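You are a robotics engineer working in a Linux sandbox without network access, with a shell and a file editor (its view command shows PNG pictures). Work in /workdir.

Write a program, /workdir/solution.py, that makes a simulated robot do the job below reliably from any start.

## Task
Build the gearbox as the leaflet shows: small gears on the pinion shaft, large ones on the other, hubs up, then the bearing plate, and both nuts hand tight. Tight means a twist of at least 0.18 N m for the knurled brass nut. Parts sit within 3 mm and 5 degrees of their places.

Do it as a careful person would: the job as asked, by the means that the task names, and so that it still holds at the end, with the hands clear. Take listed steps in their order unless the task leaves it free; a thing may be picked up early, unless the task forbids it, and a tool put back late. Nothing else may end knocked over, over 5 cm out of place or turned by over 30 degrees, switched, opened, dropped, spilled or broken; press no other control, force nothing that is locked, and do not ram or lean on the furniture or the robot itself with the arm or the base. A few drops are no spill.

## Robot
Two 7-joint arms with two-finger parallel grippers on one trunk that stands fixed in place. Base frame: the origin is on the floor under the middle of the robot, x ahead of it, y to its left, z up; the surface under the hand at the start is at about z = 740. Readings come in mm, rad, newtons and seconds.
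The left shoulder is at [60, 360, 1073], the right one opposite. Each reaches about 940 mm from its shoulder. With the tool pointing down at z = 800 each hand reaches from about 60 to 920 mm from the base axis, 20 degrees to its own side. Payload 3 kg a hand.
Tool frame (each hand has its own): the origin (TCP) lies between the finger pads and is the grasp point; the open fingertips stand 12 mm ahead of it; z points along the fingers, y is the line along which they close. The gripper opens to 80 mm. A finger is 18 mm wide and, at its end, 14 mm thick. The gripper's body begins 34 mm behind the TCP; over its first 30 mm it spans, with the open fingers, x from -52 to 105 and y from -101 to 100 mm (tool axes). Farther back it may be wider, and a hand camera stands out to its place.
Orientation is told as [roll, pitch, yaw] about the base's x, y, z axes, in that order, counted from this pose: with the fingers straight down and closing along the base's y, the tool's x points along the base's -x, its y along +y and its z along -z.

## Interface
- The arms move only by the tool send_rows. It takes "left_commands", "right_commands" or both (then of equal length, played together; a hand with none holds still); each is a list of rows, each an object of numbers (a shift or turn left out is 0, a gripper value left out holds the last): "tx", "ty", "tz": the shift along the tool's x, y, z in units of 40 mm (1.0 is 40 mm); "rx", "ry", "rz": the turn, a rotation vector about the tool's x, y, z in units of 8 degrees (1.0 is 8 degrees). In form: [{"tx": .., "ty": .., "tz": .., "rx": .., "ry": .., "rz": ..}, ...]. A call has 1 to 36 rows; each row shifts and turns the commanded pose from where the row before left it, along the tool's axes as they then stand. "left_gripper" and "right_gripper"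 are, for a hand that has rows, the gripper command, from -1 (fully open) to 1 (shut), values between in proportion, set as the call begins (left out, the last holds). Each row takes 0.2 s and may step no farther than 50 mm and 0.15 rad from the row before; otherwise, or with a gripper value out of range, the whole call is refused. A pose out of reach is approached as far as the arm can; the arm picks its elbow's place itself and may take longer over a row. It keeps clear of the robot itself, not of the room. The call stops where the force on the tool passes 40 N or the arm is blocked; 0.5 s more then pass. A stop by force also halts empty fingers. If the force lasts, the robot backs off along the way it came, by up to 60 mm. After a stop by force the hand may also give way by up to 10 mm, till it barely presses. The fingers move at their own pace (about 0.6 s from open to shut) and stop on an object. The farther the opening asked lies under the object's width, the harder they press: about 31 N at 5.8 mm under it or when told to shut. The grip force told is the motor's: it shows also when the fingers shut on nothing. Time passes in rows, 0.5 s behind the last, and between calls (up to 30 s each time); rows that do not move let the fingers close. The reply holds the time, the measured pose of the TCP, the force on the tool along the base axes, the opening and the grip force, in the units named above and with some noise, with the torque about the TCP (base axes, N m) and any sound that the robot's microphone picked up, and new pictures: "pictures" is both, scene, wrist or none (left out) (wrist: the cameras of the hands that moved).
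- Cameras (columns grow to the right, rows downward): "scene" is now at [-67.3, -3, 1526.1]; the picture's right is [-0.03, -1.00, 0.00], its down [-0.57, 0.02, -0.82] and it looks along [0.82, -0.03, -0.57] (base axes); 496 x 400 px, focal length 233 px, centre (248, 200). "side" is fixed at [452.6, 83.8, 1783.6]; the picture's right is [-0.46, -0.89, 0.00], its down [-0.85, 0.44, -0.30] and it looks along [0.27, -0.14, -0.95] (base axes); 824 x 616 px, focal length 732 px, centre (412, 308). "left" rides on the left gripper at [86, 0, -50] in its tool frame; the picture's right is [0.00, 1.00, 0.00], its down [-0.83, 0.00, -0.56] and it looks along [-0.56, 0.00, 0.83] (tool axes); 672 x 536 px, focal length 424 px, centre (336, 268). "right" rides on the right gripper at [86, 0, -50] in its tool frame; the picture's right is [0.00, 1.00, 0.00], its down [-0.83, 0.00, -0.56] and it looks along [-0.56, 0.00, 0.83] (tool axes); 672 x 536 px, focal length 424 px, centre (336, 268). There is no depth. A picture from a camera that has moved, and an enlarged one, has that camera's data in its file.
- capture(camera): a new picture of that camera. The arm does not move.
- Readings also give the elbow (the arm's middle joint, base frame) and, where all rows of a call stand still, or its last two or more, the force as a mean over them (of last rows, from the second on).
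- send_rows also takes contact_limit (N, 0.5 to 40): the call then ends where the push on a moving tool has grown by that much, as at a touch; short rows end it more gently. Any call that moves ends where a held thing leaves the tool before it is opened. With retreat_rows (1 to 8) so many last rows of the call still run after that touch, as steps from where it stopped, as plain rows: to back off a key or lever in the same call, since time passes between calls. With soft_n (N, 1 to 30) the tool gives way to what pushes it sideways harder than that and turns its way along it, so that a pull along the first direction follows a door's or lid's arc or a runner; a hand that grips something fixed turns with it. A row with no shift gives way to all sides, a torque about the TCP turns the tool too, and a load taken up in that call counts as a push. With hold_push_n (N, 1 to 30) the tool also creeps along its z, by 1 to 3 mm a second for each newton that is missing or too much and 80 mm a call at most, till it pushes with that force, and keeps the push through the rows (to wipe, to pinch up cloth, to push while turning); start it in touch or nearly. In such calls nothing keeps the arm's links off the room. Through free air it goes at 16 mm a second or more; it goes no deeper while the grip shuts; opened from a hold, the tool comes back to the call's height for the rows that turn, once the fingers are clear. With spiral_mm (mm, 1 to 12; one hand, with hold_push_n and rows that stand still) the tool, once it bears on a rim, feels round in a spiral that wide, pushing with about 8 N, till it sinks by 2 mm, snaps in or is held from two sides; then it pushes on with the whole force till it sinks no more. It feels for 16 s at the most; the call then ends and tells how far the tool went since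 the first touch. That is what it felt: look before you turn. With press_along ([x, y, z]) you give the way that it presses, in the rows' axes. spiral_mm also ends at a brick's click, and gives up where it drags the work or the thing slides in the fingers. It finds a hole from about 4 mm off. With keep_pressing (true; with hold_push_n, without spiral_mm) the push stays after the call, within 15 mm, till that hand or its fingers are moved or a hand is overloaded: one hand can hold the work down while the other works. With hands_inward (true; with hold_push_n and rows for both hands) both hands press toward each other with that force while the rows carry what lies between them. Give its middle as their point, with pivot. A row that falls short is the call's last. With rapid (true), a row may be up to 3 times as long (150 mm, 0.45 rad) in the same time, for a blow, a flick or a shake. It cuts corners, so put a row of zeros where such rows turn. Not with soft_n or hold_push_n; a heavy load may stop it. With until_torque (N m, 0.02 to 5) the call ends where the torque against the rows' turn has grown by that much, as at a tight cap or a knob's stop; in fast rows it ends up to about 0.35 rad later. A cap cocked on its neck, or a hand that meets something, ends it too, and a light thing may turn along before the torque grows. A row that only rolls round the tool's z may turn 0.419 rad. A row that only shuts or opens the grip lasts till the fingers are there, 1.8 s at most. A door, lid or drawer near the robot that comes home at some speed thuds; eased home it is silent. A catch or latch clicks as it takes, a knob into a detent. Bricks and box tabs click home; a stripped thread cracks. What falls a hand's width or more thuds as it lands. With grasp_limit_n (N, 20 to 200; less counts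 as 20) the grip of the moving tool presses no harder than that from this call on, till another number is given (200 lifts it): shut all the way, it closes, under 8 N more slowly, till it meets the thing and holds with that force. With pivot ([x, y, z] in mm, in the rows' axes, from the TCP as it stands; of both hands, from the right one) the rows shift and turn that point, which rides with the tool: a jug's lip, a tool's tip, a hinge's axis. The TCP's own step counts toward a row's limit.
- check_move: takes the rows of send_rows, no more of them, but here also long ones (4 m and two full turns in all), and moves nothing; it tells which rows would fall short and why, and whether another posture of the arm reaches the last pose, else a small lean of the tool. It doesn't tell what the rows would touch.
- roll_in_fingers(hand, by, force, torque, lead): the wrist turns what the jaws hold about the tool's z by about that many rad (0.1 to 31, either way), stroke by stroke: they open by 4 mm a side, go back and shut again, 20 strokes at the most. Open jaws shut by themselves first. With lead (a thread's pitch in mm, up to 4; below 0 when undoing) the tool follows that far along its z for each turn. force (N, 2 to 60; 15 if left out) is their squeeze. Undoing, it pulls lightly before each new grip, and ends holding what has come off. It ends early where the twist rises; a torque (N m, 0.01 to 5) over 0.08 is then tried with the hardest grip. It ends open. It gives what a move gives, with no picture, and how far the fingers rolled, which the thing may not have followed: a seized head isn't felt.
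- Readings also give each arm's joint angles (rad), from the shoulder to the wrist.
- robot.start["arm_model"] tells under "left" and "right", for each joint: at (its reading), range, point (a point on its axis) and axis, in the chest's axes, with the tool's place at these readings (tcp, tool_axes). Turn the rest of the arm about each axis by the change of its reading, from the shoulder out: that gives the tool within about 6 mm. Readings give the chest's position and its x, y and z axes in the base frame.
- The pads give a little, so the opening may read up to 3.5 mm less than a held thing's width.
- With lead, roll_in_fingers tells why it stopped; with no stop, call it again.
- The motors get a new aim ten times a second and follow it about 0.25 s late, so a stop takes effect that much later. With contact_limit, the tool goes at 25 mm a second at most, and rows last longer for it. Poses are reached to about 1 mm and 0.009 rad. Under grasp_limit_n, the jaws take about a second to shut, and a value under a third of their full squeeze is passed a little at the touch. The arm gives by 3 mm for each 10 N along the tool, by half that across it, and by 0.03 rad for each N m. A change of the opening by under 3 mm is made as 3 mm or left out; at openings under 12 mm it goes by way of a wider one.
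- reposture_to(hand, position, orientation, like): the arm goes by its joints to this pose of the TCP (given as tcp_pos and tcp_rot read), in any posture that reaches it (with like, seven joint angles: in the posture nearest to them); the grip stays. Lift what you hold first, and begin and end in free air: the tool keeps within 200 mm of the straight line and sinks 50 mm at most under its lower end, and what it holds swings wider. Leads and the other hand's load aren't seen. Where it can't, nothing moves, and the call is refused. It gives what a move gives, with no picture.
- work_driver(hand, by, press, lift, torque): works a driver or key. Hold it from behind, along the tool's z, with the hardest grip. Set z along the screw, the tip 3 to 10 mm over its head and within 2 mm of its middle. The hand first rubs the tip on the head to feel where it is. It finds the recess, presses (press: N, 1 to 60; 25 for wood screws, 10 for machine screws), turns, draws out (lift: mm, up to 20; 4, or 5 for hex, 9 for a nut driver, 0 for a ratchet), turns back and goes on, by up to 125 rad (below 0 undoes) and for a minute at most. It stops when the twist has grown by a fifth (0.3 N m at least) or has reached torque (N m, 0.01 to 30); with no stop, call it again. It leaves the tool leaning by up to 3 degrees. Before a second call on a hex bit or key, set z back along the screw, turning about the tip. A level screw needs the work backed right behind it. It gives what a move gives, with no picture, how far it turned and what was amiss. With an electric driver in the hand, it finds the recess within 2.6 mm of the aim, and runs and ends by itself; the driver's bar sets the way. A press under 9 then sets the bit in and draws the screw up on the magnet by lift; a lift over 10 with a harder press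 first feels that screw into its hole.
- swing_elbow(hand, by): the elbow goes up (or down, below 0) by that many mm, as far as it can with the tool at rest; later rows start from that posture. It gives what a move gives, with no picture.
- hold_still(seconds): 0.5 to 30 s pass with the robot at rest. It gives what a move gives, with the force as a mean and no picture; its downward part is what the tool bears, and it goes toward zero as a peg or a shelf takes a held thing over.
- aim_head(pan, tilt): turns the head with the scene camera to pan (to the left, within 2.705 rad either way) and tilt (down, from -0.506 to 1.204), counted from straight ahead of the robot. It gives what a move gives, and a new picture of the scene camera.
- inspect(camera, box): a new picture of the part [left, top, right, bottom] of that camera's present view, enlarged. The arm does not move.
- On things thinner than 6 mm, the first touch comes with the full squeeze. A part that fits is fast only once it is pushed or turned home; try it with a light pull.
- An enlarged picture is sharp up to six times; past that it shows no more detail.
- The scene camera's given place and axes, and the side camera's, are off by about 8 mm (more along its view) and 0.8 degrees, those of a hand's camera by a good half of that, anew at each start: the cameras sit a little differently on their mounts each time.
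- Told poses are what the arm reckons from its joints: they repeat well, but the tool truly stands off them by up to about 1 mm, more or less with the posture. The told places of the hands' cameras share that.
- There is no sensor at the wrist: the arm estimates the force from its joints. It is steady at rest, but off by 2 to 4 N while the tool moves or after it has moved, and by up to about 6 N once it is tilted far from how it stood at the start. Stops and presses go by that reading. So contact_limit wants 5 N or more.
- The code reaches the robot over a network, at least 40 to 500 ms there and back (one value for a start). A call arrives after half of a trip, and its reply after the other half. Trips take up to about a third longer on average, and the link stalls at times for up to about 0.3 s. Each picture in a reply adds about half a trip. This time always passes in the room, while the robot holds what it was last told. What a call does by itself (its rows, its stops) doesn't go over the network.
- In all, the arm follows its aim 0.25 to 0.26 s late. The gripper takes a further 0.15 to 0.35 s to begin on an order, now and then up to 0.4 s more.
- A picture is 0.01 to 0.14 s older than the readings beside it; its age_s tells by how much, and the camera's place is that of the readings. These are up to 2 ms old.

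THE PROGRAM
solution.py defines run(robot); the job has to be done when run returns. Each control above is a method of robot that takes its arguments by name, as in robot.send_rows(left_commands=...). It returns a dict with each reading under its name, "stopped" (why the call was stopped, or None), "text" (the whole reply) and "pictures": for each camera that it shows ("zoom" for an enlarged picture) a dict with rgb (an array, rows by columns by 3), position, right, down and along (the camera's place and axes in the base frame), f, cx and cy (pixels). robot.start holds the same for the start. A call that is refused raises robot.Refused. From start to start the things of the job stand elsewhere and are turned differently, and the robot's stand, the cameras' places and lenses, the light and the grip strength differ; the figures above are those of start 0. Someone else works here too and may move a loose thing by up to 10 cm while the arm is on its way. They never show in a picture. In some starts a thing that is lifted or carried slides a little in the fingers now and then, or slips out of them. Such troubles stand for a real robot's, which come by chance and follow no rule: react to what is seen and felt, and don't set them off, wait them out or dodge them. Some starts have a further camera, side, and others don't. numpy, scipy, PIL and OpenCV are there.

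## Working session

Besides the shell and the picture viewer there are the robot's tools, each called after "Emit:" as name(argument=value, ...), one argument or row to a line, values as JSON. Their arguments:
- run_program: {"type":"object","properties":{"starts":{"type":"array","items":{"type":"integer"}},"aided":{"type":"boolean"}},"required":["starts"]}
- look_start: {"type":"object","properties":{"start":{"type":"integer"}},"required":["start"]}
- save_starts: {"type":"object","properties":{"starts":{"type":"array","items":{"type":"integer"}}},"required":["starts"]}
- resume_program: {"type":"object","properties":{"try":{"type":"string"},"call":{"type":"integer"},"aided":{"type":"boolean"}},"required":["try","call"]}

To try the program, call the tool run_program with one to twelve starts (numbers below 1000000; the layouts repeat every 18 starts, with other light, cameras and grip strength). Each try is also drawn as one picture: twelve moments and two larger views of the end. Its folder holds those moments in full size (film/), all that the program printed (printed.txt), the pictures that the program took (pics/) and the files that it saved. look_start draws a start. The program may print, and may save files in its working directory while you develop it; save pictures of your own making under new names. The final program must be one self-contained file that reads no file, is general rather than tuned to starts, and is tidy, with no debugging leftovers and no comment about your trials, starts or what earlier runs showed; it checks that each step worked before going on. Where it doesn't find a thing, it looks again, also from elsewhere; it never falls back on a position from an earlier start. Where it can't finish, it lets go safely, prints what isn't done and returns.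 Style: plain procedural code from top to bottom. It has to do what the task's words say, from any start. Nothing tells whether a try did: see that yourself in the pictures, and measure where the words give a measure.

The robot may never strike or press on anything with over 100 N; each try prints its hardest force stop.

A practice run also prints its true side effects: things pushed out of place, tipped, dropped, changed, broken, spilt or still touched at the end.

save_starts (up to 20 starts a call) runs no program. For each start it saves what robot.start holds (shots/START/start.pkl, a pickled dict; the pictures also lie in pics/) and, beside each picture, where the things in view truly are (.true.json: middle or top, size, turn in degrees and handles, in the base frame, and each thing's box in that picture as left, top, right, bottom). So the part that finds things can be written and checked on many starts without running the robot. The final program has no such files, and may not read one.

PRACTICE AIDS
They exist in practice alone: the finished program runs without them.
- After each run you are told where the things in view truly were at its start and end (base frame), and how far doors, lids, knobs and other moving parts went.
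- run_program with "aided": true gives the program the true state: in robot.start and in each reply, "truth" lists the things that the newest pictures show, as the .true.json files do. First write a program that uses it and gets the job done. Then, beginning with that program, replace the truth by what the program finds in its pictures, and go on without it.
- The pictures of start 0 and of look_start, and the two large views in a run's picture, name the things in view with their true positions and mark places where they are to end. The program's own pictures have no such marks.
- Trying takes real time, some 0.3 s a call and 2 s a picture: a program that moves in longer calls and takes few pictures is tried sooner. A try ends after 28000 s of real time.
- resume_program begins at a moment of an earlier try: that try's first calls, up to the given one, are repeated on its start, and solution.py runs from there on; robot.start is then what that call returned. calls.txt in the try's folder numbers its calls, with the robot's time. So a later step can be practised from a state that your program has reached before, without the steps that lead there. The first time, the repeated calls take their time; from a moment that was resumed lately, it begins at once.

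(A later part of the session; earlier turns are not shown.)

```bash
cd /workdir && cat src/f_*.py src/g_*.py
```

```text
# ---------------------------------------------------------------- picking up and putting down

PLAY = dict(gear=(0.4, 0.4, 1.5, 0.01, 0.01, 1e-5), nut=(0.15, 0.15, 1.5, 0.005, 0.005, 1e-5),
            plate=(1.0, 1.0, 2.0, 0.05, 0.05, 0.03))  # likely shifts and turns of a part in the fingers


def grip_point(part, height=0.0):
    return np.array([PINION / 2 if part['kind'] == 'plate' else 0.0, 0.0, height])


def grasp_pose(part, pose, axes, opening, aside=0.0):
    """The tool's pose that puts the fingertips on both sides of the part or, if they are shut, on its top.

    aside: how far from the middle of the pads the part then is.
    """
    if part['kind'] == 'shaft':
        return placed(pose, grip_point(part, part['height'] - 17)), axes
    slope = axes[2, 0]
    tip = axes @ (np.clip(aside - 10 * slope, -5, 5), 0, 12)
    lowest = 12 * axes[2, 2] - 9.5 * abs(slope) - 12 * abs(axes[2, 1])
    middle = placed(pose, grip_point(part, part['tips'] if opening else part['height']))
    return middle - (tip[0], tip[1], lowest), axes


def in_sight(part, pose, tool, solids):
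    """Tells whether the tool's camera sees the middle of the part's top steeply enough, and past the solids."""
    tops, eyes = placed(pose, circle(4) * 6 + grip_point(part, part['height'])), placed(tool, [CAMERA] * 4)
    return unit(eyes - tops)[0, 2] > 0.42 and clearance(np.linspace(tops, eyes, 25), solids) > 0


def plan_grasp(hand, name, pose, way):
    """The best grasp of a part at the pose, or None. way: 'fitting', 'any' or, with shut fingers, 'on top'."""
    part, solids = state['shapes'][name], obstacles(but=name)
    yaws = middle_yaw(hand, pose[0]) + np.arange(-2.6, 2.61, 0.1)
    if part['kind'] == 'plate' and way != 'on top':
        yaws = yaw_of(pose) + np.array([0, np.pi])
    pitches = (0.0,) if way == 'fitting' and part['kind'] != 'shaft' else np.array([0, 1, -1, 2, -2, 3, -3, 4, -4]) * 0.15
    rolls, asides = ((0.0, 0.06, -0.06, 0.12, -0.12), (0.0, 4.0, -4.0)) if way == 'any' else ((0.0,), (0.0,))
    liked = -SIDE[hand] * 0.8 if way == 'fitting' and part['kind'] != 'shaft' else 0.0
    least, best = 1.5 if way == 'on top' else 4.0, None
    for opening, narrow in ((0.0, 0),) if way == 'on top' else ((part['grip'] + 18, 0), (part['grip'] + 10, 2)):
        opening = min(opening, 80.0)
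        body = hand_points((opening, min(part['grip'], opening)))
        for aside, pitch, roll, yaw in itertools.product(asides, pitches, rolls, yaws):
            ideal = 10 - narrow - abs(aside) - 16 * abs(pitch) - 40 * abs(roll) - 0.7 * abs(yaw - liked)
            if best is not None and ideal <= best['merit']:
                continue
            grasp = tool_axes(yaw, pitch, roll), opening, aside
            tool = grasp_pose(part, pose, *grasp)
            room = clearance(placed(tool, body), solids) if in_reach(hand, tool) else 0
            if room > least:
                blind = not in_sight(part, pose, raised(tool, 70), solids)
                merit = ideal - max(10 - room, 0) - 2 * max(6 - room, 0) - 8 * blind
                if not (blind and way == 'fitting') and (best is None or merit > best['merit']):
                    best = dict(hand=hand, merit=merit, room=room, grasp=grasp, opening=opening)
    return best


def either_hand(name, pose, way):
    plans = [plan_grasp(hand, name, pose, way) for hand in SIDE]
    return max(filter(None, plans), key=lambda plan: plan['merit'], default=None)


def sight(hand, name):
    """Looks at a part from where the hand is and brings its pose up to date, or forgets it if it does not show."""
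    part, view, pose = state['shapes'][name], look(hand), state['poses'].pop(name)
    if part['kind'] == 'shaft':
        pose = standing_shaft([view] + state['block views'], part, spots_around(pose[0], 0, 3))
        if pose is not None and fit([view], part, pose, [1e-3] * 6, spans=(1.0,))[1] > 0.3:
            state['poses'][name] = pose
        return
    if PARTS[name]['kind'] == 'nut':
        part, pose, agree = fit_nut(view, pose)
    else:
        pose, agree = fit([view], part, pose, on_level(part))
    log('  sight', name, part['kind'], pose[0], agree)
    if agree > 0.55:
        state['poses'][name], state['shapes'][name] = pose, part
    else:
        keep(view, 'unseen')
        note_parts(view, name)


def note_touch(hand):
    """Marks the way of the fingertips as blocked, so that the next grasp goes another way."""
    log('  touch', tool_pose(hand)[0], state['reply'][hand + '_ft_force'])
    state['touches'] += list(placed(tool_pose(hand), [(0, side * (opening_of(hand) / 2 + 7), 12) for side in (-1, 1)]))


def come_down_to(name, plan):
    """Lowers the fingers to a part, with two looks on the way. Tells whether they are there."""
    part, hand = state['shapes'][name], plan['hand']

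    def over(height):
        return raised(grasp_pose(part, state['poses'][name], *plan['grasp']), height)

    use(hand)
    log('come down', hand, name, over(0)[0], yaw_and_lean(hand, over(0)), 'room', plan['room'], plan['grasp'][1:])
    planned = state['poses'][name]
    for height in (70, 40 if part['kind'] == 'shaft' else 22):
        stopped = travel(hand, over(height), opening=plan['opening']) if height == 70 else feel_down(hand, over(height))
        if in_sight(part, planned, tool_pose(hand), obstacles(but=name)):
            sight(hand, name)
        as_planned = name in state['poses'] and gap(state['poses'][name][0], planned[0]) < 3
        if stopped and as_planned:
            note_touch(hand)
        if stopped or not as_planned or state['shapes'][name]['kind'] != part['kind']:
            log('  again', height, stopped)
            return False
    if feel_down(hand, over(0 if plan['opening'] else 2)) and tool_pose(hand)[0][2] > over(3)[0][2]:
        note_touch(hand)
        return False
    return True


def lift_clear(hand):
    move(hand, raised(tool_pose(hand), 60))


def check_hold(hand):
    """Looks how the part sits in the fingers. Gives how far it has slid down, or None if it has left them."""
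    name, hold = state['held'][hand]
    part, view = state['shapes'][name], look(hand)
    if opening_of(hand) < part['grip'] - 4:
        del state['held'][hand]
        log('LOST', name, tool_pose(hand)[0], [t for t in truth_all() or [] if name.split()[1] in t[0] or 'nut' in name and 'brass' in t[0]])
        return None
    if part['kind'] not in PLAY:
        log('  hold', name, hold[0], truth_hold(hand, name))
        return 0.0
    expected = combined(view['tool'], hold)
    pose, agree = max((fit([view], part, raised(expected, -slide), PLAY[part['kind']], (view['tool'][0], np.eye(3)),
                           (2.0, 1.2, 1.0)) for slide in (0.0, 2.5, 5.0, 7.5)), key=lambda found: found[1])
    log('  hold', name, combined(inverted(view['tool']), pose)[0], 'was', hold[0], agree, opening_of(hand), truth_hold(hand, name))
    keep(view, 'hold', agree < 0.6 or abs(expected[0][2] - pose[0][2]) > 2)
    if agree < 0.45:
        return np.inf
    state['held'][hand] = name, combined(inverted(view['tool']), pose)
    return expected[0][2] - pose[0][2]


def pick(name, plan):
    """Tries to take a part from where it was last seen. Tells whether the hand now holds it well."""
    part, hand = state['shapes'][name], plan['hand']
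    there = come_down_to(name, plan)
    if there and abs(set_opening(hand, 0) - part['grip']) < 2.5:
        hold = combined(inverted(tool_pose(hand)), state['poses'].pop(name))
        hold[0][1] -= placed(hold, grip_point(part, part['height'] - 5))[1]
        state['held'][hand], state['touches'] = (name, hold), []
        move(hand, raised(aim_of(hand), 35 if part['kind'] == 'shaft' else 25), step=10.0)
        slid = check_hold(hand)
        if slid is not None and slid > 2.5:
            put_down(hand)
        return hand in state['held']
    if there:
        log('  width', opening_of(hand))
        set_opening(hand, plan['opening'])
        del state['poses'][name]
    lift_clear(hand)
    return False


def way_out(name, plan):
    """The shift that takes a hemmed-in part most directly away from its neighbours, to where it can be taken."""
    part, pose, solids = state['shapes'][name], state['poses'][name], obstacles(but=name)
    tool = grasp_pose(part, pose, *plan['grasp'])
    bodies = placed(tool, hand_points(0)), placed(pose, footprint(part))
    ways = []
    for shift in np.vstack([circle(16) * distance for distance in (45, 70, 100)]):
        rooms = np.array([[clearance(body + t * shift, solids) for t in np.linspace(0, 1, 12)] for body in bodies])
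        free = (rooms.min(axis=1) > np.minimum(rooms[:, 0] - 0.5, 3)).all()
        if free and pose[0][0] + shift[0] > BENCH[0] + 35 and in_reach(plan['hand'], (tool[0] + shift, tool[1])):
            ways.append((rooms.clip(0, 20).mean() - 0.08 * np.linalg.norm(shift), shift))
    for _, shift in sorted(ways, key=lambda way: -way[0]):
        grasps = [either_hand(name, (pose[0] + t * shift, pose[1]), 'any') for t in (0.75, 1.0)]
        if all(grasp is not None and grasp['room'] > 6 for grasp in grasps):
            return shift
    return None


def drag_clear(name):
    """Draws a part that no hand can take to a freer place, with shut fingers pressed on its top."""
    pose = state['poses'][name]
    plan = either_hand(name, pose, 'on top')
    shift = plan and way_out(name, plan)
    log('drag', name, shift)
    if shift is None:
        forget_round(pose[0], 80)
        state['touches'] = []
        return
    hand = plan['hand']
    if come_down_to(name, plan):
        start = aim_of(hand)
        rows = rows_along([start] + poses_between(hand, start, (start[0] + shift, start[1]), 4.0))
        press(hand, [{}] * 6 + rows, 8.0, contact_limit=25.0)
        log('  dragged', tool_pose(hand)[0] - start[0], state['reply']['stopped'])
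        state['poses'][name], state['touches'] = (pose[0] + (tool_pose(hand)[0] - start[0]) * (1, 1, 0), pose[1]), []
    lift_clear(hand)


def tool_for(hand, position, yaw):
    """The tool's pose that stands the held part upright at the position, with the tool at about this yaw."""
    hold = state['held'][hand][1]
    axes = tool_axes(yaw)
    axes = turned(turn_onto(axes @ hold[1][:, 2], UP)) @ axes
    return position - axes @ hold[0], axes


def underside(hand):
    return combined(tool_pose(hand), state['held'][hand][1])[0][2]


def let_go(hand, spare):
    name, hold = state['held'].pop(hand)
    state['poses'][name] = combined(tool_pose(hand), hold)
    set_opening(hand, min(state['shapes'][name]['grip'] + spare, 80.0))


def free_spot(hand, shunned):
    """A place and yaw on the bench where the held part has room, within the right hand's upright reach."""
    name, hold = state['held'][hand]
    part, solids, here = state['shapes'][name], obstacles(), tool_pose(hand)
    yaws = yaw_and_lean(hand, here)[0] + np.array([0, 0.5, -0.5, 1.0, -1.0, 1.57, -1.57])
    places = []
    for spot in level_grid(TABLE, (BENCH[0] + 40, 720, -400, 240), 10.0).reshape(-1, 3):
        if gap(spot, shoulder('right')) < 760 and all(gap(spot, other) > 60 for other in shunned):
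            room = clearance(spot + circle(16) * part['radius'], solids)
            places += [(room - 0.02 * gap(spot, here[0]) - 3 * abs(yaw - yaws[0]), spot, yaw) for yaw in yaws if room > 8]
    for _, spot, yaw in sorted(places, key=lambda place: -place[0]):
        tool = tool_for(hand, spot, yaw)
        body = np.vstack([hand_points(45), load_points(hand)])
        if in_reach(hand, tool) and clearance(placed(tool, body), solids) > 8:
            if plan_grasp('right', name, combined(tool, hold), 'fitting') is not None:
                return spot, yaw
    raise RuntimeError(f'there is no room on the bench for the {name}')


def carry(hand, goal):
    """Takes the held part to the goal. Gives what check_hold gives there."""
    stopped = travel(hand, goal)
    slid = check_hold(hand)
    if stopped and slid is not None:
        raise RuntimeError(f'the {state["held"][hand][0]} met something on its way')
    return slid


def put_down(hand):
    """Sets the held part down on a free spot of the bench, or a shaft back into its block."""
    name, shunned = state['held'][hand][0], []
    shaft = PARTS[name]['kind'] == 'shaft'
    for _ in range(4):
        spot, yaw = (state['sockets'][name], 0.0) if shaft else free_spot(hand, shunned)
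        log('put down', name, spot, yaw)
        if carry(hand, tool_for(hand, spot + (35 if shaft else 26) * UP, yaw)) is None:
            return
        feel_down(hand, tool_for(hand, spot, yaw), 6.0)
        if hand in state['held'] and underside(hand) < spot[2] + 8:
            let_go(hand, 16.0)
            state['poses'][name] = flat_pose(*spot, yaw_of(state['poses'][name]))
            lift_clear(hand)
            return
        shunned.append(spot)
        move(hand, raised(tool_pose(hand), 30))
    raise RuntimeError(f'the {name} cannot be set down')


def turn_over(giver):
    """Passes an upturned part to the other hand, which takes it from the opposite side and so has it upright."""
    taker, name = other_hand(giver), state['held'][giver][0]
    part, middle = PARTS[name], np.array([610.0, 0.0, 875.0])
    opening, base = min(part['grip'] + 20, 80.0), flat_pose(0, 0, -part['height'] / 2)
    upright = {giver: tool_for(giver, base[0], np.pi / 4), taker: grasp_pose(part, base, tool_axes(np.pi / 4), opening)}
    meeting = {hand: (middle, turned((-SIDE[hand] * np.pi / 2, 0, 0))) for hand in SIDE}  # the tools face each other

    def level(hand, back):
        return combined(meeting[hand], raised(upright[hand], back))

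    def waiting(hand):
        return middle + (0, 200 * SIDE[hand], 0), tool_axes(np.pi / 4)

    log('turn over', name, giver)
    if carry(giver, waiting(giver)) is None:
        return
    travel(taker, waiting(taker), opening=opening)
    stopped = move(giver, level(giver, 100), level(giver, 0))
    if check_hold(giver) is not None and not stopped and not move(taker, level(taker, 120), level(taker, 30)):
        feel_down(taker, level(taker, 0), 7.0)
        log('  meeting', [(tool_pose(hand)[0], state['reply'][hand + '_ft_force']) for hand in SIDE], state['reply']['stopped'])
        if abs(set_opening(taker, 0) - part['grip']) < 2.5:
            let_go(giver, 20.0)
            del state['poses'][name]
            state['held'][taker] = name, combined(inverted(upright[taker]), base)
            state['shapes'][name] = part
        else:
            set_opening(taker, opening)
        log('  passed', [(opening_of(hand), state['reply'][hand + '_ft_force']) for hand in SIDE])
    state['working'] = holder = taker if taker in state['held'] else giver
    for hand in (other_hand(holder), holder):
        move(hand, level(hand, 100), waiting(hand))
    park(other_hand(holder))


def search(name):
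    """Looks for a part: round the hand that was after it, then over the whole bench."""
    hand = state['working']
    (x, y, _), yaw = tool_pose(hand)[0], yaw_and_lean(hand, tool_pose(hand))[0]
    stances = [(hand, ((x, y, 950), turn, -0.3)) for turn in (yaw, -0.8 * SIDE[hand])]
    stances += [(side, stance) for side in sorted(SIDE, key=lambda side: side != hand)
                for stance in SURVEY[side] + WIDER_SURVEY[side]]
    for side, stance in stances:
        view = look_from(side, *stance)
        note_parts(view, name)
        if PARTS[name]['kind'] == 'shaft' and side == 'right':
            find_shafts([view])
        log('search', name, side, stance, name in state['poses'])
        if name in state['poses']:
            return
        keep(view, 'search')
    raise RuntimeError(f'the {name} is not to be found')


def fetch(name):
    """Gets a part into the right hand, in a grasp that suits its fitting; if need be it is first moved for that."""
    for _ in range(12):
        if name not in state['poses']:
            search(name)
        pose = state['poses'][name]
        upright = state['shapes'][name]['kind'] == PARTS[name]['kind']
        plan = plan_grasp('right', name, pose, 'fitting') if upright else None
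        if plan is not None:
            if pick(name, plan):
                return
        elif PARTS[name]['kind'] == 'shaft':
            raise RuntimeError(f'the right hand cannot get at the {name}')
        else:
            plan = either_hand(name, pose, 'any')
            if plan is None:
                drag_clear(name)
            elif pick(name, plan):
                if not upright:
                    turn_over(plan['hand'])
                for hand in list(state['held']):
                    put_down(hand)
    raise RuntimeError(f'the {name} could not be taken')


# ---------------------------------------------------------------- fitting

TIGHT = 0.18  # N m
PAD_GRIP = 0.0095  # the twist that the pads hold on a nut, in N m for each newton of squeeze


def seat_of(name):
    x, height = PARTS[name]['seat']
    return combined(state['housing'], flat_pose(x, 0, height))


def housing_yaw():
    return yaw_of(state['housing'])


def shaft_top(x):
    return max(TABLE + part['seat'][1] + part['height'] for part in PARTS.values()
               if part['kind'] == 'shaft' and part['seat'][0] == x)


def entry_height(part):
    """The height of the part's underside where it first meets what it goes onto or into."""
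    if part['kind'] == 'shaft':
        return TABLE + BEARING_TOP
    return TABLE + STUD_TOP if part['kind'] == 'nut' else shaft_top(part['seat'][0])


def thread_on(name):
    """Lowers the held part onto its shaft or stud, or into its bearing. Tells whether it went."""
    part, seat, entry = PARTS[name], seat_of(name), entry_height(PARTS[name])
    yaw = housing_yaw() - (np.pi / 2 if part['kind'] == 'shaft' else 0)

    def at(z):
        position = np.array([seat[0][0], seat[0][1], z])
        if part['kind'] == 'plate':
            return combined((position, seat[1]), inverted(state['held']['right'][1]))
        return tool_for('right', position, yaw)

    if carry('right', at(entry + 15)) in (None, np.inf):
        return False
    move('right', at(entry + 6), step=10.0)
    lowest = seat[0][2] - 3
    if part['kind'] != 'shaft':
        lowest = max(lowest, shaft_top(SPLINED) - 31 - at(0)[0][2])  # the palm stays over the shafts' tops
    enough = entry - dict(shaft=7, gear=20, plate=22, nut=5)[part['kind']]
    goal = at(lowest)
    for width in (0, 3, 5):
        if width:
            press('right', [{}] * 3, 8.0, spiral_mm=width)
            log('  spiral', underside('right'), tool_pose('right')[0], state['reply']['stopped'], state['reply']['text'][-300:])
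            goal = raised(tool_pose('right'), lowest - underside('right'))
        feel_down('right', goal, 6.0 if part['kind'] == 'nut' else 8.0)
        log('inserted', name, bool(state['reply']['stopped']), underside('right'), 'seat', seat[0][2], 'entry', entry, state['reply']['right_ft_force'], truth_hold('right', name))
        if opening_of('right') < part['grip'] - 4 or underside('right') < enough:
            return True
    move('right', raised(tool_pose('right'), entry + 15 - underside('right')), step=10.0)
    return False


def tighten(name, over):
    """Runs down a nut that stands this far over its seat. Tells whether it came tight."""
    torque = float(np.clip(PAD_GRIP * state['squeeze'], TIGHT + 0.01, 0.25))
    for _ in range(6):
        tool = seat_of(name)[0] + (max(over, 0) + 20) * UP, tool_axes(housing_yaw())  # the tips clear the plate's bosses
        if gap(tool[0], tool_pose('right')[0]) > 6:
            travel('right', raised(tool, 25), opening=40)
        feel_down('right', tool)
        state['aim']['right'] = None
        reply = command('roll_in_fingers', hand='right', by=31, force=15, torque=torque, lead=THREAD_PITCH)
        log('  roll', torque, over, reply['stopped'], reply.get('fingers rolled'), tool_pose('right')[0], reply['stopped'] and truth_now('brass'))
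        if reply['stopped']:
            break
        over -= reply['fingers rolled'] * THREAD_PITCH / (2 * np.pi)
        if over < -1.5:
            torque = max(torque - 0.02, TIGHT + 0.005)
    tight = 'torque asked for' in (reply['stopped'] or '')
    if tight:
        command('roll_in_fingers', hand='right', by=0.6, force=15, torque=0.28, lead=THREAD_PITCH)
        log('  last', state['reply']['stopped'], state['reply'].get('fingers rolled'), tool_pose('right')[0], truth_now('brass'))
    return tight


def touch_top(point):
    """Feels down onto a point with shut fingers. Gives how much higher the touch came."""
    tool = point + 12 * UP, tool_axes(0.0)
    travel('right', raised(tool, 25), opening=0)
    feel_down('right', raised(tool, -8), 10.0)
    over = tool_pose('right')[0][2] - tool[0][2]
    move('right', raised(tool, 30))
    return over


def height_over_seat(name):
    """How far over its seat the part is, or None if it is not on that place."""
    part, seat = PARTS[name], seat_of(name)
    if part['kind'] == 'shaft':
        over = touch_top(placed(seat, (0, 0, part['height'])))
        log('  top', over)
        return over if over > -4 else None
    fits = []
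    for offset, yaw in (((-45, 0, 205), 0.0), ((-40, -35, 225), 0.6), ((-40, 35, 225), -0.6)):
        view = look_from('right', seat[0] * (1, 1, 0) + TABLE * UP + offset, yaw, 0.1)
        for height in np.arange(0, entry_height(part) - seat[0][2] + 2, 3.0):
            pose, agree = fit([view], part, raised(seat, height), (0.5, 0.5, 2, 0.02, 0.02, 1e-5), spans=(1.5, 1.0))
            fits.append((agree, pose[0][2] - seat[0][2]))
        agree, over = max(fits)
        log('  seated', name, agree, over, truth_of(name))
        if agree > 0.45 and abs(over) < 2.5:
            break
        keep(view, 'seated')
    return over if agree > 0.45 else None


def rock_shaft(x):
    """Turns a shaft to and fro by its top, so that the gears on it find their way down."""
    top = placed(state['housing'], (x, 0, shaft_top(x) - TABLE + 4))
    travel('right', (top + 30 * UP, tool_axes(housing_yaw())), opening=40)
    feel_down('right', (top, tool_axes(housing_yaw())))
    set_opening('right', 0)
    for turn in (-0.5, 0.4, 0.0):
        move('right', (top, tool_axes(housing_yaw() + turn)), until_torque=0.3)
    set_opening('right', 40)


def fit_part(name):
    """Tries to bring a part to its seat. Tells whether it sits there."""
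    part, seat = PARTS[name], seat_of(name)
    fetch(name)
    if not thread_on(name):
        if 'right' in state['held']:
            put_down('right')
        return False
    over = min(underside('right') - seat[0][2], 10)
    state['squeeze'] = state['reply']['right_finger_force']
    let_go('right', 12.0)
    state['poses'][name] = seat
    for _ in range(4):
        tight = part['kind'] != 'nut' or tighten(name, over)
        lift_clear('right')
        over = height_over_seat(name)
        if over is None:
            del state['poses'][name]
            return False
        if tight and abs(over) < 2.5:
            return True
        if part['kind'] == 'gear':
            rock_shaft(part['seat'][0])
        elif part['kind'] == 'plate':
            touch_top(placed(seat, grip_point(part, part['height'] + over)))
    raise RuntimeError(f'the {name} does not go home')


def hands_clear():
    for hand in list(state['held']):
        put_down(hand)
    for hand in SIDE:
        park(hand)


def run(robot):
    state.update(robot=robot, reply=robot.start, aim={}, held={}, poses={}, shapes=dict(PARTS), fitted=[],
                 leaflet=[], touches=[], sockets={},
                 mount={hand: np.zeros(6) for hand in SIDE}, gains={hand: np.ones(3) for hand in SIDE})
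    try:
        learn_bench()
        log('poses', {name: pose[0] for name, pose in state['poses'].items()})
        for name in PARTS:
            if not any(fit_part(name) for _ in range(6)):
                raise RuntimeError(f'the {name} could not be fitted')
            state['fitted'].append(name)
    except (RuntimeError, robot.Refused) as why:
        log('FAILED', why, truth_all())
        print(f'Stopped, as {why}. Not fitted:', ', '.join(name for name in PARTS if name not in state['fitted']))
    try:
        hands_clear()
    except (RuntimeError, robot.Refused) as why:
        print(f'The hands are not clear, as {why}.')
```

Emit:
run_program(
  starts=[110,111,112,113,114,115,116,117,118,119,120,121],
  aided=false,
)

```text
start 110: the program ran to its end; ended at 1012 s after 308 calls; force stops 0; side effects: none; picture: runs/029_start110/film.png
truly, at the start (base frame, mm): pinion shaft middle [844.0, -264.0, 804.0], turned -73.0 degrees; splined shaft middle [864.0, -330.0, 809.0], turned -73.0 degrees; large red marked gear middle [605.0, -259.0, 749.0], turned -48.0 degrees; large yellow marked gear middle [711.0, 165.0, 749.0], turned -76.0 degrees; small yellow marked gear middle [577.0, -361.0, 749.0], turned 85.0 degrees; large green marked gear middle [719.0, -245.0, 749.0], turned -136.0 degrees; small green marked gear middle [610.0, 206.0, 749.0], turned 101.0 degrees; large blue marked gear middle [725.0, -373.0, 749.0], turned 167.0 degrees; small blue marked gear middle [750.0, 320.0, 749.0], turned 140.0 degrees; bearing plate middle [625.0, -40.0, 746.0], turned -94.0 degrees; knurled brass nut middle [663.0, 96.0, 747.0], turned 0.0 degrees; knurled brass nut middle [757.0, 246.0, 747.0], turned -9.0 degrees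; shaft block middle [854.0, -297.0, 752.0], turned -73.0 degrees
truly, at the end (base frame, mm): pinion shaft middle [760.0, -46.0, 827.0], turned -73.0 degrees; splined shaft middle [760.0, -94.0, 832.0], turned -76.0 degrees; large red marked gear middle [761.0, -94.0, 800.0], turned -4.0 degrees; large yellow marked gear middle [761.0, -94.0, 818.0], turned -34.0 degrees; small yellow marked gear middle [760.0, -46.0, 818.0], turned 126.0 degrees; large green marked gear middle [760.0, -94.0, 836.0], turned -91.0 degrees; small green marked gear middle [760.0, -46.0, 836.0], turned 156.0 degrees; large blue marked gear middle [760.0, -94.0, 854.0], turned -150.0 degrees; small blue marked gear middle [760.0, -46.0, 854.0], turned -173.0 degrees; bearing plate middle [760.0, -75.0, 870.0], turned -90.0 degrees; knurled brass nut middle [760.0, -2.0, 881.0], turned -83.0 degrees; knurled brass nut middle [760.0, -148.0, 881.0], turned 36.0 degrees

start 111: the program ran to its end; ended at 1128 s after 301 calls; force stops 1, the hardest at 40 N; side effects: none; picture: runs/029_start111/film.png
truly, at the start (base frame, mm): pinion shaft middle [848.0, -287.0, 804.0], turned -105.0 degrees; splined shaft middle [830.0, -354.0, 809.0], turned -105.0 degrees; large red marked gear middle [617.0, -287.0, 749.0], turned -60.0 degrees; large yellow marked gear middle [728.0, 180.0, 749.0], turned -128.0 degrees; small yellow marked gear middle [622.0, -428.0, 749.0], turned 104.0 degrees; large green marked gear middle [728.0, -263.0, 749.0], turned -121.0 degrees; small green marked gear middle [594.0, 200.0, 749.0], turned 121.0 degrees; large blue marked gear middle [698.0, -392.0, 749.0], turned 177.0 degrees; small blue marked gear middle [624.0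, 312.0, 749.0], turned 120.0 degrees; bearing plate middle [589.0, -43.0, 746.0], turned -80.0 degrees; knurled brass nut middle [625.0, 102.0, 747.0], turned -19.0 degrees; knurled brass nut middle [706.0, 267.0, 747.0], turned 18.0 degrees
truly, at the end (base frame, mm): pinion shaft middle [760.0, -46.0, 827.0], turned -102.0 degrees; splined shaft middle [760.0, -94.0, 832.0], turned -104.0 degrees; large red marked gear middle [760.0, -94.0, 800.0], turned -23.0 degrees; large yellow marked gear middle [760.0, -94.0, 818.0], turned -70.0 degrees; small yellow marked gear middle [760.0, -46.0, 818.0], turned 148.0 degrees; large green marked gear middle [760.0, -94.0, 836.0], turned -78.0 degrees; small green marked gear middle [760.0, -46.0, 836.0], turned 156.0 degrees; large blue marked gear middle [760.0, -94.0, 854.0], turned -141.0 degrees; small blue marked gear middle [760.0, -46.0, 854.0], turned 158.0 degrees; bearing plate middle [760.0, -75.0, 870.0], turned -90.0 degrees; knurled brass nut middle [760.0, -148.0, 881.0], turned 26.0 degrees; knurled brass nut middle [760.0, -2.0, 881.0], turned 45.0 degrees; shaft block middle [839.0, -320.0, 752.0], turned -105.0 degrees

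start 112: the program ran to its end; ended at 1073 s after 325 calls; force stops 0; side effects: none; picture: runs/029_start112/film.png
truly, at the start (base frame, mm): pinion shaft middle [869.0, -232.0, 804.0], turned -117.0 degrees; splined shaft middle [837.0, -294.0, 809.0], turned -117.0 degrees; large red marked gear middle [604.0, -246.0, 749.0], turned -57.0 degrees; large yellow marked gear middle [716.0, 205.0, 749.0], turned -122.0 degrees; small yellow marked gear middle [723.0, -315.0, 749.0], turned 101.0 degrees; large green marked gear middle [732.0, -218.0, 749.0], turned -138.0 degrees; small green marked gear middle [574.0, 162.0, 749.0], turned 131.0 degrees; large blue marked gear middle [788.0, -403.0, 749.0], turned 175.0 degrees; small blue marked gear middle [574.0, 254.0, 749.0], turned 152.0 degrees; bearing plate middle [630.0, -28.0, 746.0], turned -104.0 degrees; knurled brass nut middle [680.0, 125.0, 747.0], turned 6.0 degrees; knurled brass nut middle [792.0, 191.0, 747.0], turned -1.0 degrees; shaft block middle [853.0, -263.0, 752.0], turned -117.0 degrees
truly, at the end (base frame, mm): pinion shaft middle [760.0, -46.0, 827.0], turned -120.0 degrees; splined shaft middle [760.0, -94.0, 832.0], turned -118.0 degrees; large red marked gear middle [760.0, -94.0, 800.0], turned -18.0 degrees; large yellow marked gear middle [760.0, -94.0, 818.0], turned -77.0 degrees; small yellow marked gear middle [760.0, -46.0, 818.0], turned 138.0 degrees; large green marked gear middle [760.0, -94.0, 836.0], turned -104.0 degrees; small green marked gear middle [760.0, -46.0, 836.0], turned 173.0 degrees; large blue marked gear middle [760.0, -94.0, 854.0], turned -145.0 degrees; small blue marked gear middle [760.0, -46.0, 854.0], turned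 -164.0 degrees; bearing plate middle [760.0, -75.0, 870.0], turned -90.0 degrees; knurled brass nut middle [760.0, -148.0, 881.0], turned -63.0 degrees; knurled brass nut middle [760.0, -2.0, 881.0], turned 35.0 degrees; leaflet middle [1065.0, -55.0, 873.0], turned -85.0 degrees; shaft block middle [853.0, -263.0, 752.0], turned -118.0 degrees
Stopped, as the second nut does not go home. Not fitted: second nut

start 113: the program ran to its end; ended at 927 s after 298 calls; force stops 0; side effects: none; picture: runs/029_start113/film.png
truly, at the start (base frame, mm): pinion shaft middle [866.0, -289.0, 804.0], turned -95.0 degrees; splined shaft middle [860.0, -359.0, 809.0], turned -95.0 degrees; large red marked gear middle [617.0, -220.0, 749.0], turned -68.0 degrees; large yellow marked gear middle [709.0, 176.0, 749.0], turned -86.0 degrees; small yellow marked gear middle [658.0, -422.0, 749.0], turned 111.0 degrees; large green marked gear middle [728.0, -232.0, 749.0], turned -144.0 degrees; small green marked gear middle [621.0, 168.0, 749.0], turned 122.0 degrees; large blue marked gear middle [739.0, -384.0, 749.0], turned 164.0 degrees; small blue marked gear middle [572.0, 252.0, 749.0], turned 155.0 degrees; bearing plate middle [588.0, -26.0, 746.0], turned -92.0 degrees; knurled brass nut middle [652.0, 51.0, 747.0], turned 15.0 degrees; knurled brass nut middle [731.0, 281.0, 747.0], turned 0.0 degrees
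truly, at the end (base frame, mm): pinion shaft middle [760.0, -46.0, 827.0], turned -91.0 degrees; splined shaft middle [760.0, -94.0, 832.0], turned -93.0 degrees; large red marked gear middle [760.0, -94.0, 800.0], turned -29.0 degrees; large yellow marked gear middle [760.0, -94.0, 818.0], turned -45.0 degrees; small yellow marked gear middle [760.0, -46.0, 818.0], turned 167.0 degrees; large green marked gear middle [760.0, -94.0, 836.0], turned -98.0 degrees; small green marked gear middle [760.0, -46.0, 836.0], turned -179.0 degrees; large blue marked gear middle [760.0, -94.0, 854.0], turned -147.0 degrees; small blue marked gear middle [760.0, -46.0, 854.0], turned -130.0 degrees; bearing plate middle [760.0, -75.0, 870.0], turned -90.0 degrees; knurled brass nut middle [760.0, -2.0, 881.0], turned -97.0 degrees; knurled brass nut middle [760.0, -148.0, 881.0], turned 37.0 degrees

start 114: the program ran to its end; ended at 1023 s after 337 calls; force stops 0; side effects: none; picture: runs/029_start114/film.png
truly, at the start (base frame, mm): pinion shaft middle [848.0, -262.0, 804.0], turned -88.0 degrees; splined shaft middle [851.0, -332.0, 809.0], turned -88.0 degrees; large red marked gear middle [610.0, -239.0, 749.0], turned -86.0 degrees; large yellow marked gear middle [740.0, 202.0, 749.0], turned -95.0 degrees; small yellow marked gear middle [710.0, -437.0, 749.0], turned 88.0 degrees; large green marked gear middle [715.0, -208.0, 749.0], turned -137.0 degrees; small green marked gear middle [653.0, 92.0, 749.0], turned 99.0 degrees; large blue marked gear middle [729.0, -348.0, 749.0], turned -137.0 degrees; small blue marked gear middle [592.0, 286.0, 749.0], turned 168.0 degrees; bearing plate middle [581.0, -60.0, 746.0], turned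 -74.0 degrees; knurled brass nut middle [672.0, 162.0, 747.0], turned 16.0 degrees; knurled brass nut middle [842.0, 118.0, 747.0], turned 8.0 degrees
truly, at the end (base frame, mm): pinion shaft middle [760.0, -46.0, 827.0], turned -87.0 degrees; splined shaft middle [760.0, -94.0, 832.0], turned -89.0 degrees; large red marked gear middle [760.0, -94.0, 800.0], turned -40.0 degrees; large yellow marked gear middle [760.0, -94.0, 818.0], turned -52.0 degrees; small yellow marked gear middle [760.0, -46.0, 818.0], turned 139.0 degrees; large green marked gear middle [760.0, -94.0, 836.0], turned -94.0 degrees; small green marked gear middle [760.0, -46.0, 836.0], turned -166.0 degrees; large blue marked gear middle [760.0, -94.0, 854.0], turned -94.0 degrees; small blue marked gear middle [760.0, -46.0, 854.0], turned -158.0 degrees; bearing plate middle [760.0, -75.0, 870.0], turned -90.0 degrees; knurled brass nut middle [760.0, -148.0, 881.0], turned 72.0 degrees; knurled brass nut middle [760.0, -2.0, 881.0], turned 55.0 degrees

start 115: the program ran to its end; ended at 927 s after 322 calls; force stops 0; side effects: none; picture: runs/029_start115/film.png
truly, at the start (base frame, mm): pinion shaft middle [844.0, -318.0, 804.0], turned -78.0 degrees; splined shaft middle [859.0, -386.0, 809.0], turned -78.0 degrees; large red marked gear middle [621.0, -278.0, 749.0], turned -81.0 degrees; large yellow marked gear middle [700.0, 175.0, 749.0], turned -91.0 degrees; small yellow marked gear middle [611.0, -364.0, 749.0], turned 130.0 degrees; large green marked gear middle [738.0, -245.0, 749.0], turned -118.0 degrees; small green marked gear middle [609.0, 217.0, 749.0], turned 101.0 degrees; large blue marked gear middle [736.0, -395.0, 749.0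], turned -142.0 degrees; small blue marked gear middle [724.0, 280.0, 749.0], turned 141.0 degrees; bearing plate middle [615.0, -134.0, 746.0], turned -59.0 degrees; knurled brass nut middle [640.0, 29.0, 747.0], turned 19.0 degrees; knurled brass nut middle [794.0, 275.0, 747.0], turned -27.0 degrees
truly, at the end (base frame, mm): pinion shaft middle [760.0, -46.0, 827.0], turned -77.0 degrees; splined shaft middle [760.0, -94.0, 832.0], turned -78.0 degrees; large red marked gear middle [760.0, -94.0, 800.0], turned -44.0 degrees; large yellow marked gear middle [760.0, -94.0, 818.0], turned 22.0 degrees; small yellow marked gear middle [760.0, -46.0, 818.0], turned 172.0 degrees; large green marked gear middle [760.0, -94.0, 836.0], turned -67.0 degrees; small green marked gear middle [760.0, -46.0, 836.0], turned 139.0 degrees; large blue marked gear middle [760.0, -94.0, 854.0], turned -95.0 degrees; small blue marked gear middle [760.0, -46.0, 854.0], turned -158.0 degrees; bearing plate middle [760.0, -75.0, 870.0], turned -90.0 degrees; knurled brass nut middle [760.0, -148.0, 881.0], turned 81.0 degrees; knurled brass nut middle [760.0, -2.0, 881.0], turned 30.0 degrees

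start 116: the program ran to its end; ended at 883 s after 295 calls; force stops 0; side effects: none; picture: runs/029_start116/film.png
truly, at the start (base frame, mm): pinion shaft middle [841.0, -244.0, 804.0], turned -95.0 degrees; splined shaft middle [835.0, -314.0, 809.0], turned -95.0 degrees; large red marked gear middle [622.0, -242.0, 749.0], turned -53.0 degrees; large yellow marked gear middle [706.0, 182.0, 749.0], turned -89.0 degrees; small yellow marked gear middle [623.0, -345.0, 749.0], turned 112.0 degrees; large green marked gear middle [735.0, -238.0, 749.0], turned -161.0 degrees; small green marked gear middle [602.0, 210.0, 749.0], turned 136.0 degrees; large blue marked gear middle [725.0, -377.0, 749.0], turned -157.0 degrees; small blue marked gear middle [716.0, 302.0, 749.0], turned 157.0 degrees; bearing plate middle [573.0, -37.0, 746.0], turned -81.0 degrees; knurled brass nut middle [688.0, 13.0, 747.0], turned 21.0 degrees; knurled brass nut middle [778.0, 220.0, 747.0], turned -13.0 degrees
truly, at the end (base frame, mm): pinion shaft middle [760.0, -46.0, 827.0], turned -101.0 degrees; splined shaft middle [760.0, -94.0, 832.0], turned -97.0 degrees; large red marked gear middle [760.0, -94.0, 800.0], turned -3.0 degrees; large yellow marked gear middle [760.0, -94.0, 818.0], turned -32.0 degrees; small yellow marked gear middle [760.0, -46.0, 818.0], turned 165.0 degrees; large green marked gear middle [760.0, -94.0, 836.0], turned -113.0 degrees; small green marked gear middle [760.0, -46.0, 836.0], turned -175.0 degrees; large blue marked gear middle [760.0, -94.0, 854.0], turned -110.0 degrees; small blue marked gear middle [760.0, -46.0, 854.0], turned -156.0 degrees; bearing plate middle [760.0, -75.0, 870.0], turned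 -90.0 degrees; knurled brass nut middle [688.0, 13.0, 747.0], turned 21.0 degrees; knurled brass nut middle [760.0, -148.0, 881.0], turned 28.0 degrees
Stopped, as the second nut could not be taken. Not fitted: second nut

start 117: the program ran to its end; ended at 1116 s after 307 calls; force stops 0; side effects: none; picture: runs/029_start117/film.png
truly, at the start (base frame, mm): pinion shaft middle [842.0, -288.0, 804.0], turned -88.0 degrees; splined shaft middle [845.0, -358.0, 809.0], turned -88.0 degrees; large red marked gear middle [609.0, -250.0, 749.0], turned -81.0 degrees; large yellow marked gear middle [690.0, 167.0, 749.0], turned -79.0 degrees; small yellow marked gear middle [635.0, -360.0, 749.0], turned 101.0 degrees; large green marked gear middle [737.0, -238.0, 749.0], turned -157.0 degrees; small green marked gear middle [573.0, 165.0, 749.0], turned 125.0 degrees; large blue marked gear middle [746.0, -359.0, 749.0], turned -163.0 degrees; small blue marked gear middle [641.0, 259.0, 749.0], turned 159.0 degrees; bearing plate middle [591.0, -54.0, 746.0], turned -78.0 degrees; knurled brass nut middle [596.0, 73.0, 747.0], turned -28.0 degrees; knurled brass nut middle [831.0, 201.0, 747.0], turned -6.0 degrees
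truly, at the end (base frame, mm): pinion shaft middle [760.0, -46.0, 827.0], turned -89.0 degrees; splined shaft middle [760.0, -94.0, 832.0], turned -88.0 degrees; large red marked gear middle [760.0, -94.0, 800.0], turned -40.0 degrees; large yellow marked gear middle [760.0, -94.0, 818.0], turned -46.0 degrees; small yellow marked gear middle [760.0, -46.0, 818.0], turned 147.0 degrees; large green marked gear middle [760.0, -94.0, 836.0], turned -112.0 degrees; small green marked gear middle [760.0, -46.0, 836.0], turned 164.0 degrees; large blue marked gear middle [760.0, -94.0, 854.0], turned -110.0 degrees; small blue marked gear middle [760.0, -46.0, 854.0], turned -157.0 degrees; bearing plate middle [760.0, -75.0, 870.0], turned -90.0 degrees; knurled brass nut middle [760.0, -148.0, 881.0], turned -4.0 degrees; knurled brass nut middle [760.0, -2.0, 881.0], turned 54.0 degrees

start 118: the program ran to its end; ended at 1079 s after 334 calls; force stops 0; side effects: none; picture: runs/029_start118/film.png
truly, at the start (base frame, mm): pinion shaft middle [836.0, -325.0, 804.0], turned -89.0 degrees; splined shaft middle [838.0, -395.0, 809.0], turned -89.0 degrees; large red marked gear middle [608.0, -238.0, 749.0], turned -37.0 degrees; large yellow marked gear middle [728.0, 193.0, 749.0], turned -105.0 degrees; small yellow marked gear middle [579.0, -403.0, 749.0], turned 89.0 degrees; large green marked gear middle [773.0, -217.0, 749.0], turned -156.0 degrees; small green marked gear middle [627.0, 219.0, 749.0], turned 133.0 degrees; large blue marked gear middle [705.0, -372.0, 749.0], turned -160.0 degrees; small blue marked gear middle [652.0, 300.0, 749.0], turned 164.0 degrees; bearing plate middle [649.0, -64.0, 746.0], turned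 -93.0 degrees; knurled brass nut middle [554.0, -9.0, 747.0], turned 10.0 degrees; knurled brass nut middle [870.0, 242.0, 747.0], turned 36.0 degrees
truly, at the end (base frame, mm): pinion shaft middle [760.0, -46.0, 827.0], turned -93.0 degrees; splined shaft middle [760.0, -94.0, 832.0], turned -93.0 degrees; large red marked gear middle [760.0, -94.0, 800.0], turned 3.0 degrees; large yellow marked gear middle [760.0, -94.0, 818.0], turned -42.0 degrees; small yellow marked gear middle [760.0, -46.0, 818.0], turned 141.0 degrees; large green marked gear middle [760.0, -94.0, 836.0], turned -157.0 degrees; small green marked gear middle [760.0, -46.0, 836.0], turned 173.0 degrees; large blue marked gear middle [760.0, -94.0, 854.0], turned -110.0 degrees; small blue marked gear middle [760.0, -46.0, 854.0], turned -158.0 degrees; bearing plate middle [760.0, -75.0, 870.0], turned -90.0 degrees; knurled brass nut middle [760.0, -148.0, 881.0], turned 31.0 degrees; knurled brass nut middle [760.0, -2.0, 881.0], turned 90.0 degrees; shaft block middle [837.0, -360.0, 752.0], turned -89.0 degrees

start 119: the program ran to its end; ended at 1228 s after 349 calls; force stops 0; side effects: none; picture: runs/029_start119/film.png
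truly, at the start (base frame, mm): pinion shaft middle [849.0, -276.0, 804.0], turned -90.0 degrees; splined shaft middle [849.0, -346.0, 809.0], turned -90.0 degrees; large red marked gear middle [617.0, -253.0, 749.0], turned -100.0 degrees; large yellow marked gear middle [722.0, 174.0, 749.0], turned -132.0 degrees; small yellow marked gear middle [621.0, -345.0, 749.0], turned 95.0 degrees; large green marked gear middle [737.0, -249.0, 749.0], turned -152.0 degrees; small green marked gear middle [598.0, 200.0, 749.0], turned 152.0 degrees; large blue marked gear middle [741.0, -362.0, 749.0], turned -165.0 degrees; small blue marked gear middle [662.0, 291.0, 749.0], turned -177.0 degrees; bearing plate middle [627.0, -106.0, 746.0], turned -115.0 degrees; knurled brass nut middle [621.0, 137.0, 747.0], turned 21.0 degrees; knurled brass nut middle [866.0, 121.0, 747.0], turned 30.0 degrees
truly, at the end (base frame, mm): pinion shaft middle [760.0, -46.0, 827.0], turned -91.0 degrees; splined shaft middle [760.0, -94.0, 832.0], turned -91.0 degrees; large red marked gear middle [760.0, -94.0, 800.0], turned -59.0 degrees; large yellow marked gear middle [760.0, -94.0, 818.0], turned -85.0 degrees; small yellow marked gear middle [760.0, -46.0, 818.0], turned 133.0 degrees; large green marked gear middle [760.0, -94.0, 836.0], turned -112.0 degrees; small green marked gear middle [760.0, -46.0, 836.0], turned -159.0 degrees; large blue marked gear middle [760.0, -94.0, 854.0], turned -114.0 degrees; small blue marked gear middle [760.0, -46.0, 854.0], turned -134.0 degrees; bearing plate middle [760.0, -75.0, 870.0], turned -90.0 degrees; knurled brass nut middle [760.0, -148.0, 881.0], turned 59.0 degrees; knurled brass nut middle [760.0, -2.0, 881.0], turned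 88.0 degrees

start 120: the program ran to its end; ended at 926 s after 316 calls; force stops 0; side effects: none; picture: runs/029_start120/film.png
truly, at the start (base frame, mm): pinion shaft middle [844.0, -243.0, 804.0], turned -95.0 degrees; splined shaft middle [837.0, -313.0, 809.0], turned -95.0 degrees; large red marked gear middle [607.0, -278.0, 749.0], turned -68.0 degrees; large yellow marked gear middle [733.0, 302.0, 749.0], turned -121.0 degrees; small yellow marked gear middle [678.0, -425.0, 749.0], turned 99.0 degrees; large green marked gear middle [711.0, -206.0, 749.0], turned -151.0 degrees; small green marked gear middle [645.0, 173.0, 749.0], turned 149.0 degrees; large blue marked gear middle [745.0, -333.0, 749.0], turned 165.0 degrees; small blue marked gear middle [723.0, 188.0, 749.0], turned 177.0 degrees; bearing plate middle [626.0, -37.0, 746.0], turned -103.0 degrees; knurled brass nut middle [552.0, 4.0, 747.0], turned 7.0 degrees; knurled brass nut middle [806.0, 196.0, 747.0], turned 10.0 degrees
truly, at the end (base frame, mm): pinion shaft middle [760.0, -46.0, 827.0], turned -95.0 degrees; splined shaft middle [760.0, -94.0, 832.0], turned -101.0 degrees; large red marked gear middle [760.0, -94.0, 800.0], turned -27.0 degrees; large yellow marked gear middle [760.0, -94.0, 818.0], turned -68.0 degrees; small yellow marked gear middle [760.0, -46.0, 818.0], turned 144.0 degrees; large green marked gear middle [760.0, -94.0, 836.0], turned -112.0 degrees; small green marked gear middle [760.0, -46.0, 836.0], turned -121.0 degrees; large blue marked gear middle [760.0, -94.0, 854.0], turned -160.0 degrees; small blue marked gear middle [760.0, -46.0, 854.0], turned -113.0 degrees; bearing plate middle [760.0, -75.0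, 870.0], turned -90.0 degrees; knurled brass nut middle [760.0, -148.0, 881.0], turned 29.0 degrees; knurled brass nut middle [760.0, -2.0, 881.0], turned 53.0 degrees

start 121: the program ran to its end; ended at 1029 s after 314 calls; force stops 0; side effects: none; picture: runs/029_start121/film.png
truly, at the start (base frame, mm): pinion shaft middle [853.0, -258.0, 804.0], turned -105.0 degrees; splined shaft middle [835.0, -326.0, 809.0], turned -105.0 degrees; large red marked gear middle [608.0, -251.0, 749.0], turned -76.0 degrees; large yellow marked gear middle [722.0, 210.0, 749.0], turned -132.0 degrees; small yellow marked gear middle [616.0, -358.0, 749.0], turned 68.0 degrees; large green marked gear middle [717.0, -218.0, 749.0], turned -154.0 degrees; small green marked gear middle [579.0, 201.0, 749.0], turned 121.0 degrees; large blue marked gear middle [703.0, -391.0, 749.0], turned -173.0 degrees; small blue marked gear middle [735.0, 332.0, 749.0], turned 128.0 degrees; bearing plate middle [630.0, -76.0, 746.0], turned -81.0 degrees; knurled brass nut middle [606.0, 131.0, 747.0], turned 20.0 degrees; knurled brass nut middle [829.0, 134.0, 747.0], turned 15.0 degrees
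truly, at the end (base frame, mm): pinion shaft middle [760.0, -46.0, 827.0], turned -116.0 degrees; splined shaft middle [760.0, -94.0, 832.0], turned -102.0 degrees; large red marked gear middle [760.0, -94.0, 800.0], turned -18.0 degrees; large yellow marked gear middle [760.0, -94.0, 818.0], turned -86.0 degrees; small yellow marked gear middle [760.0, -46.0, 818.0], turned 116.0 degrees; large green marked gear middle [760.0, -94.0, 836.0], turned -118.0 degrees; small green marked gear middle [760.0, -46.0, 836.0], turned 156.0 degrees; large blue marked gear middle [760.0, -94.0, 854.0], turned -126.0 degrees; small blue marked gear middle [760.0, -46.0, 854.0], turned 171.0 degrees; bearing plate middle [760.0, -75.0, 870.0], turned -90.0 degrees; knurled brass nut middle [760.0, -148.0, 881.0], turned 57.0 degrees; knurled brass nut middle [760.0, -2.0, 881.0], turned 66.0 degrees
```

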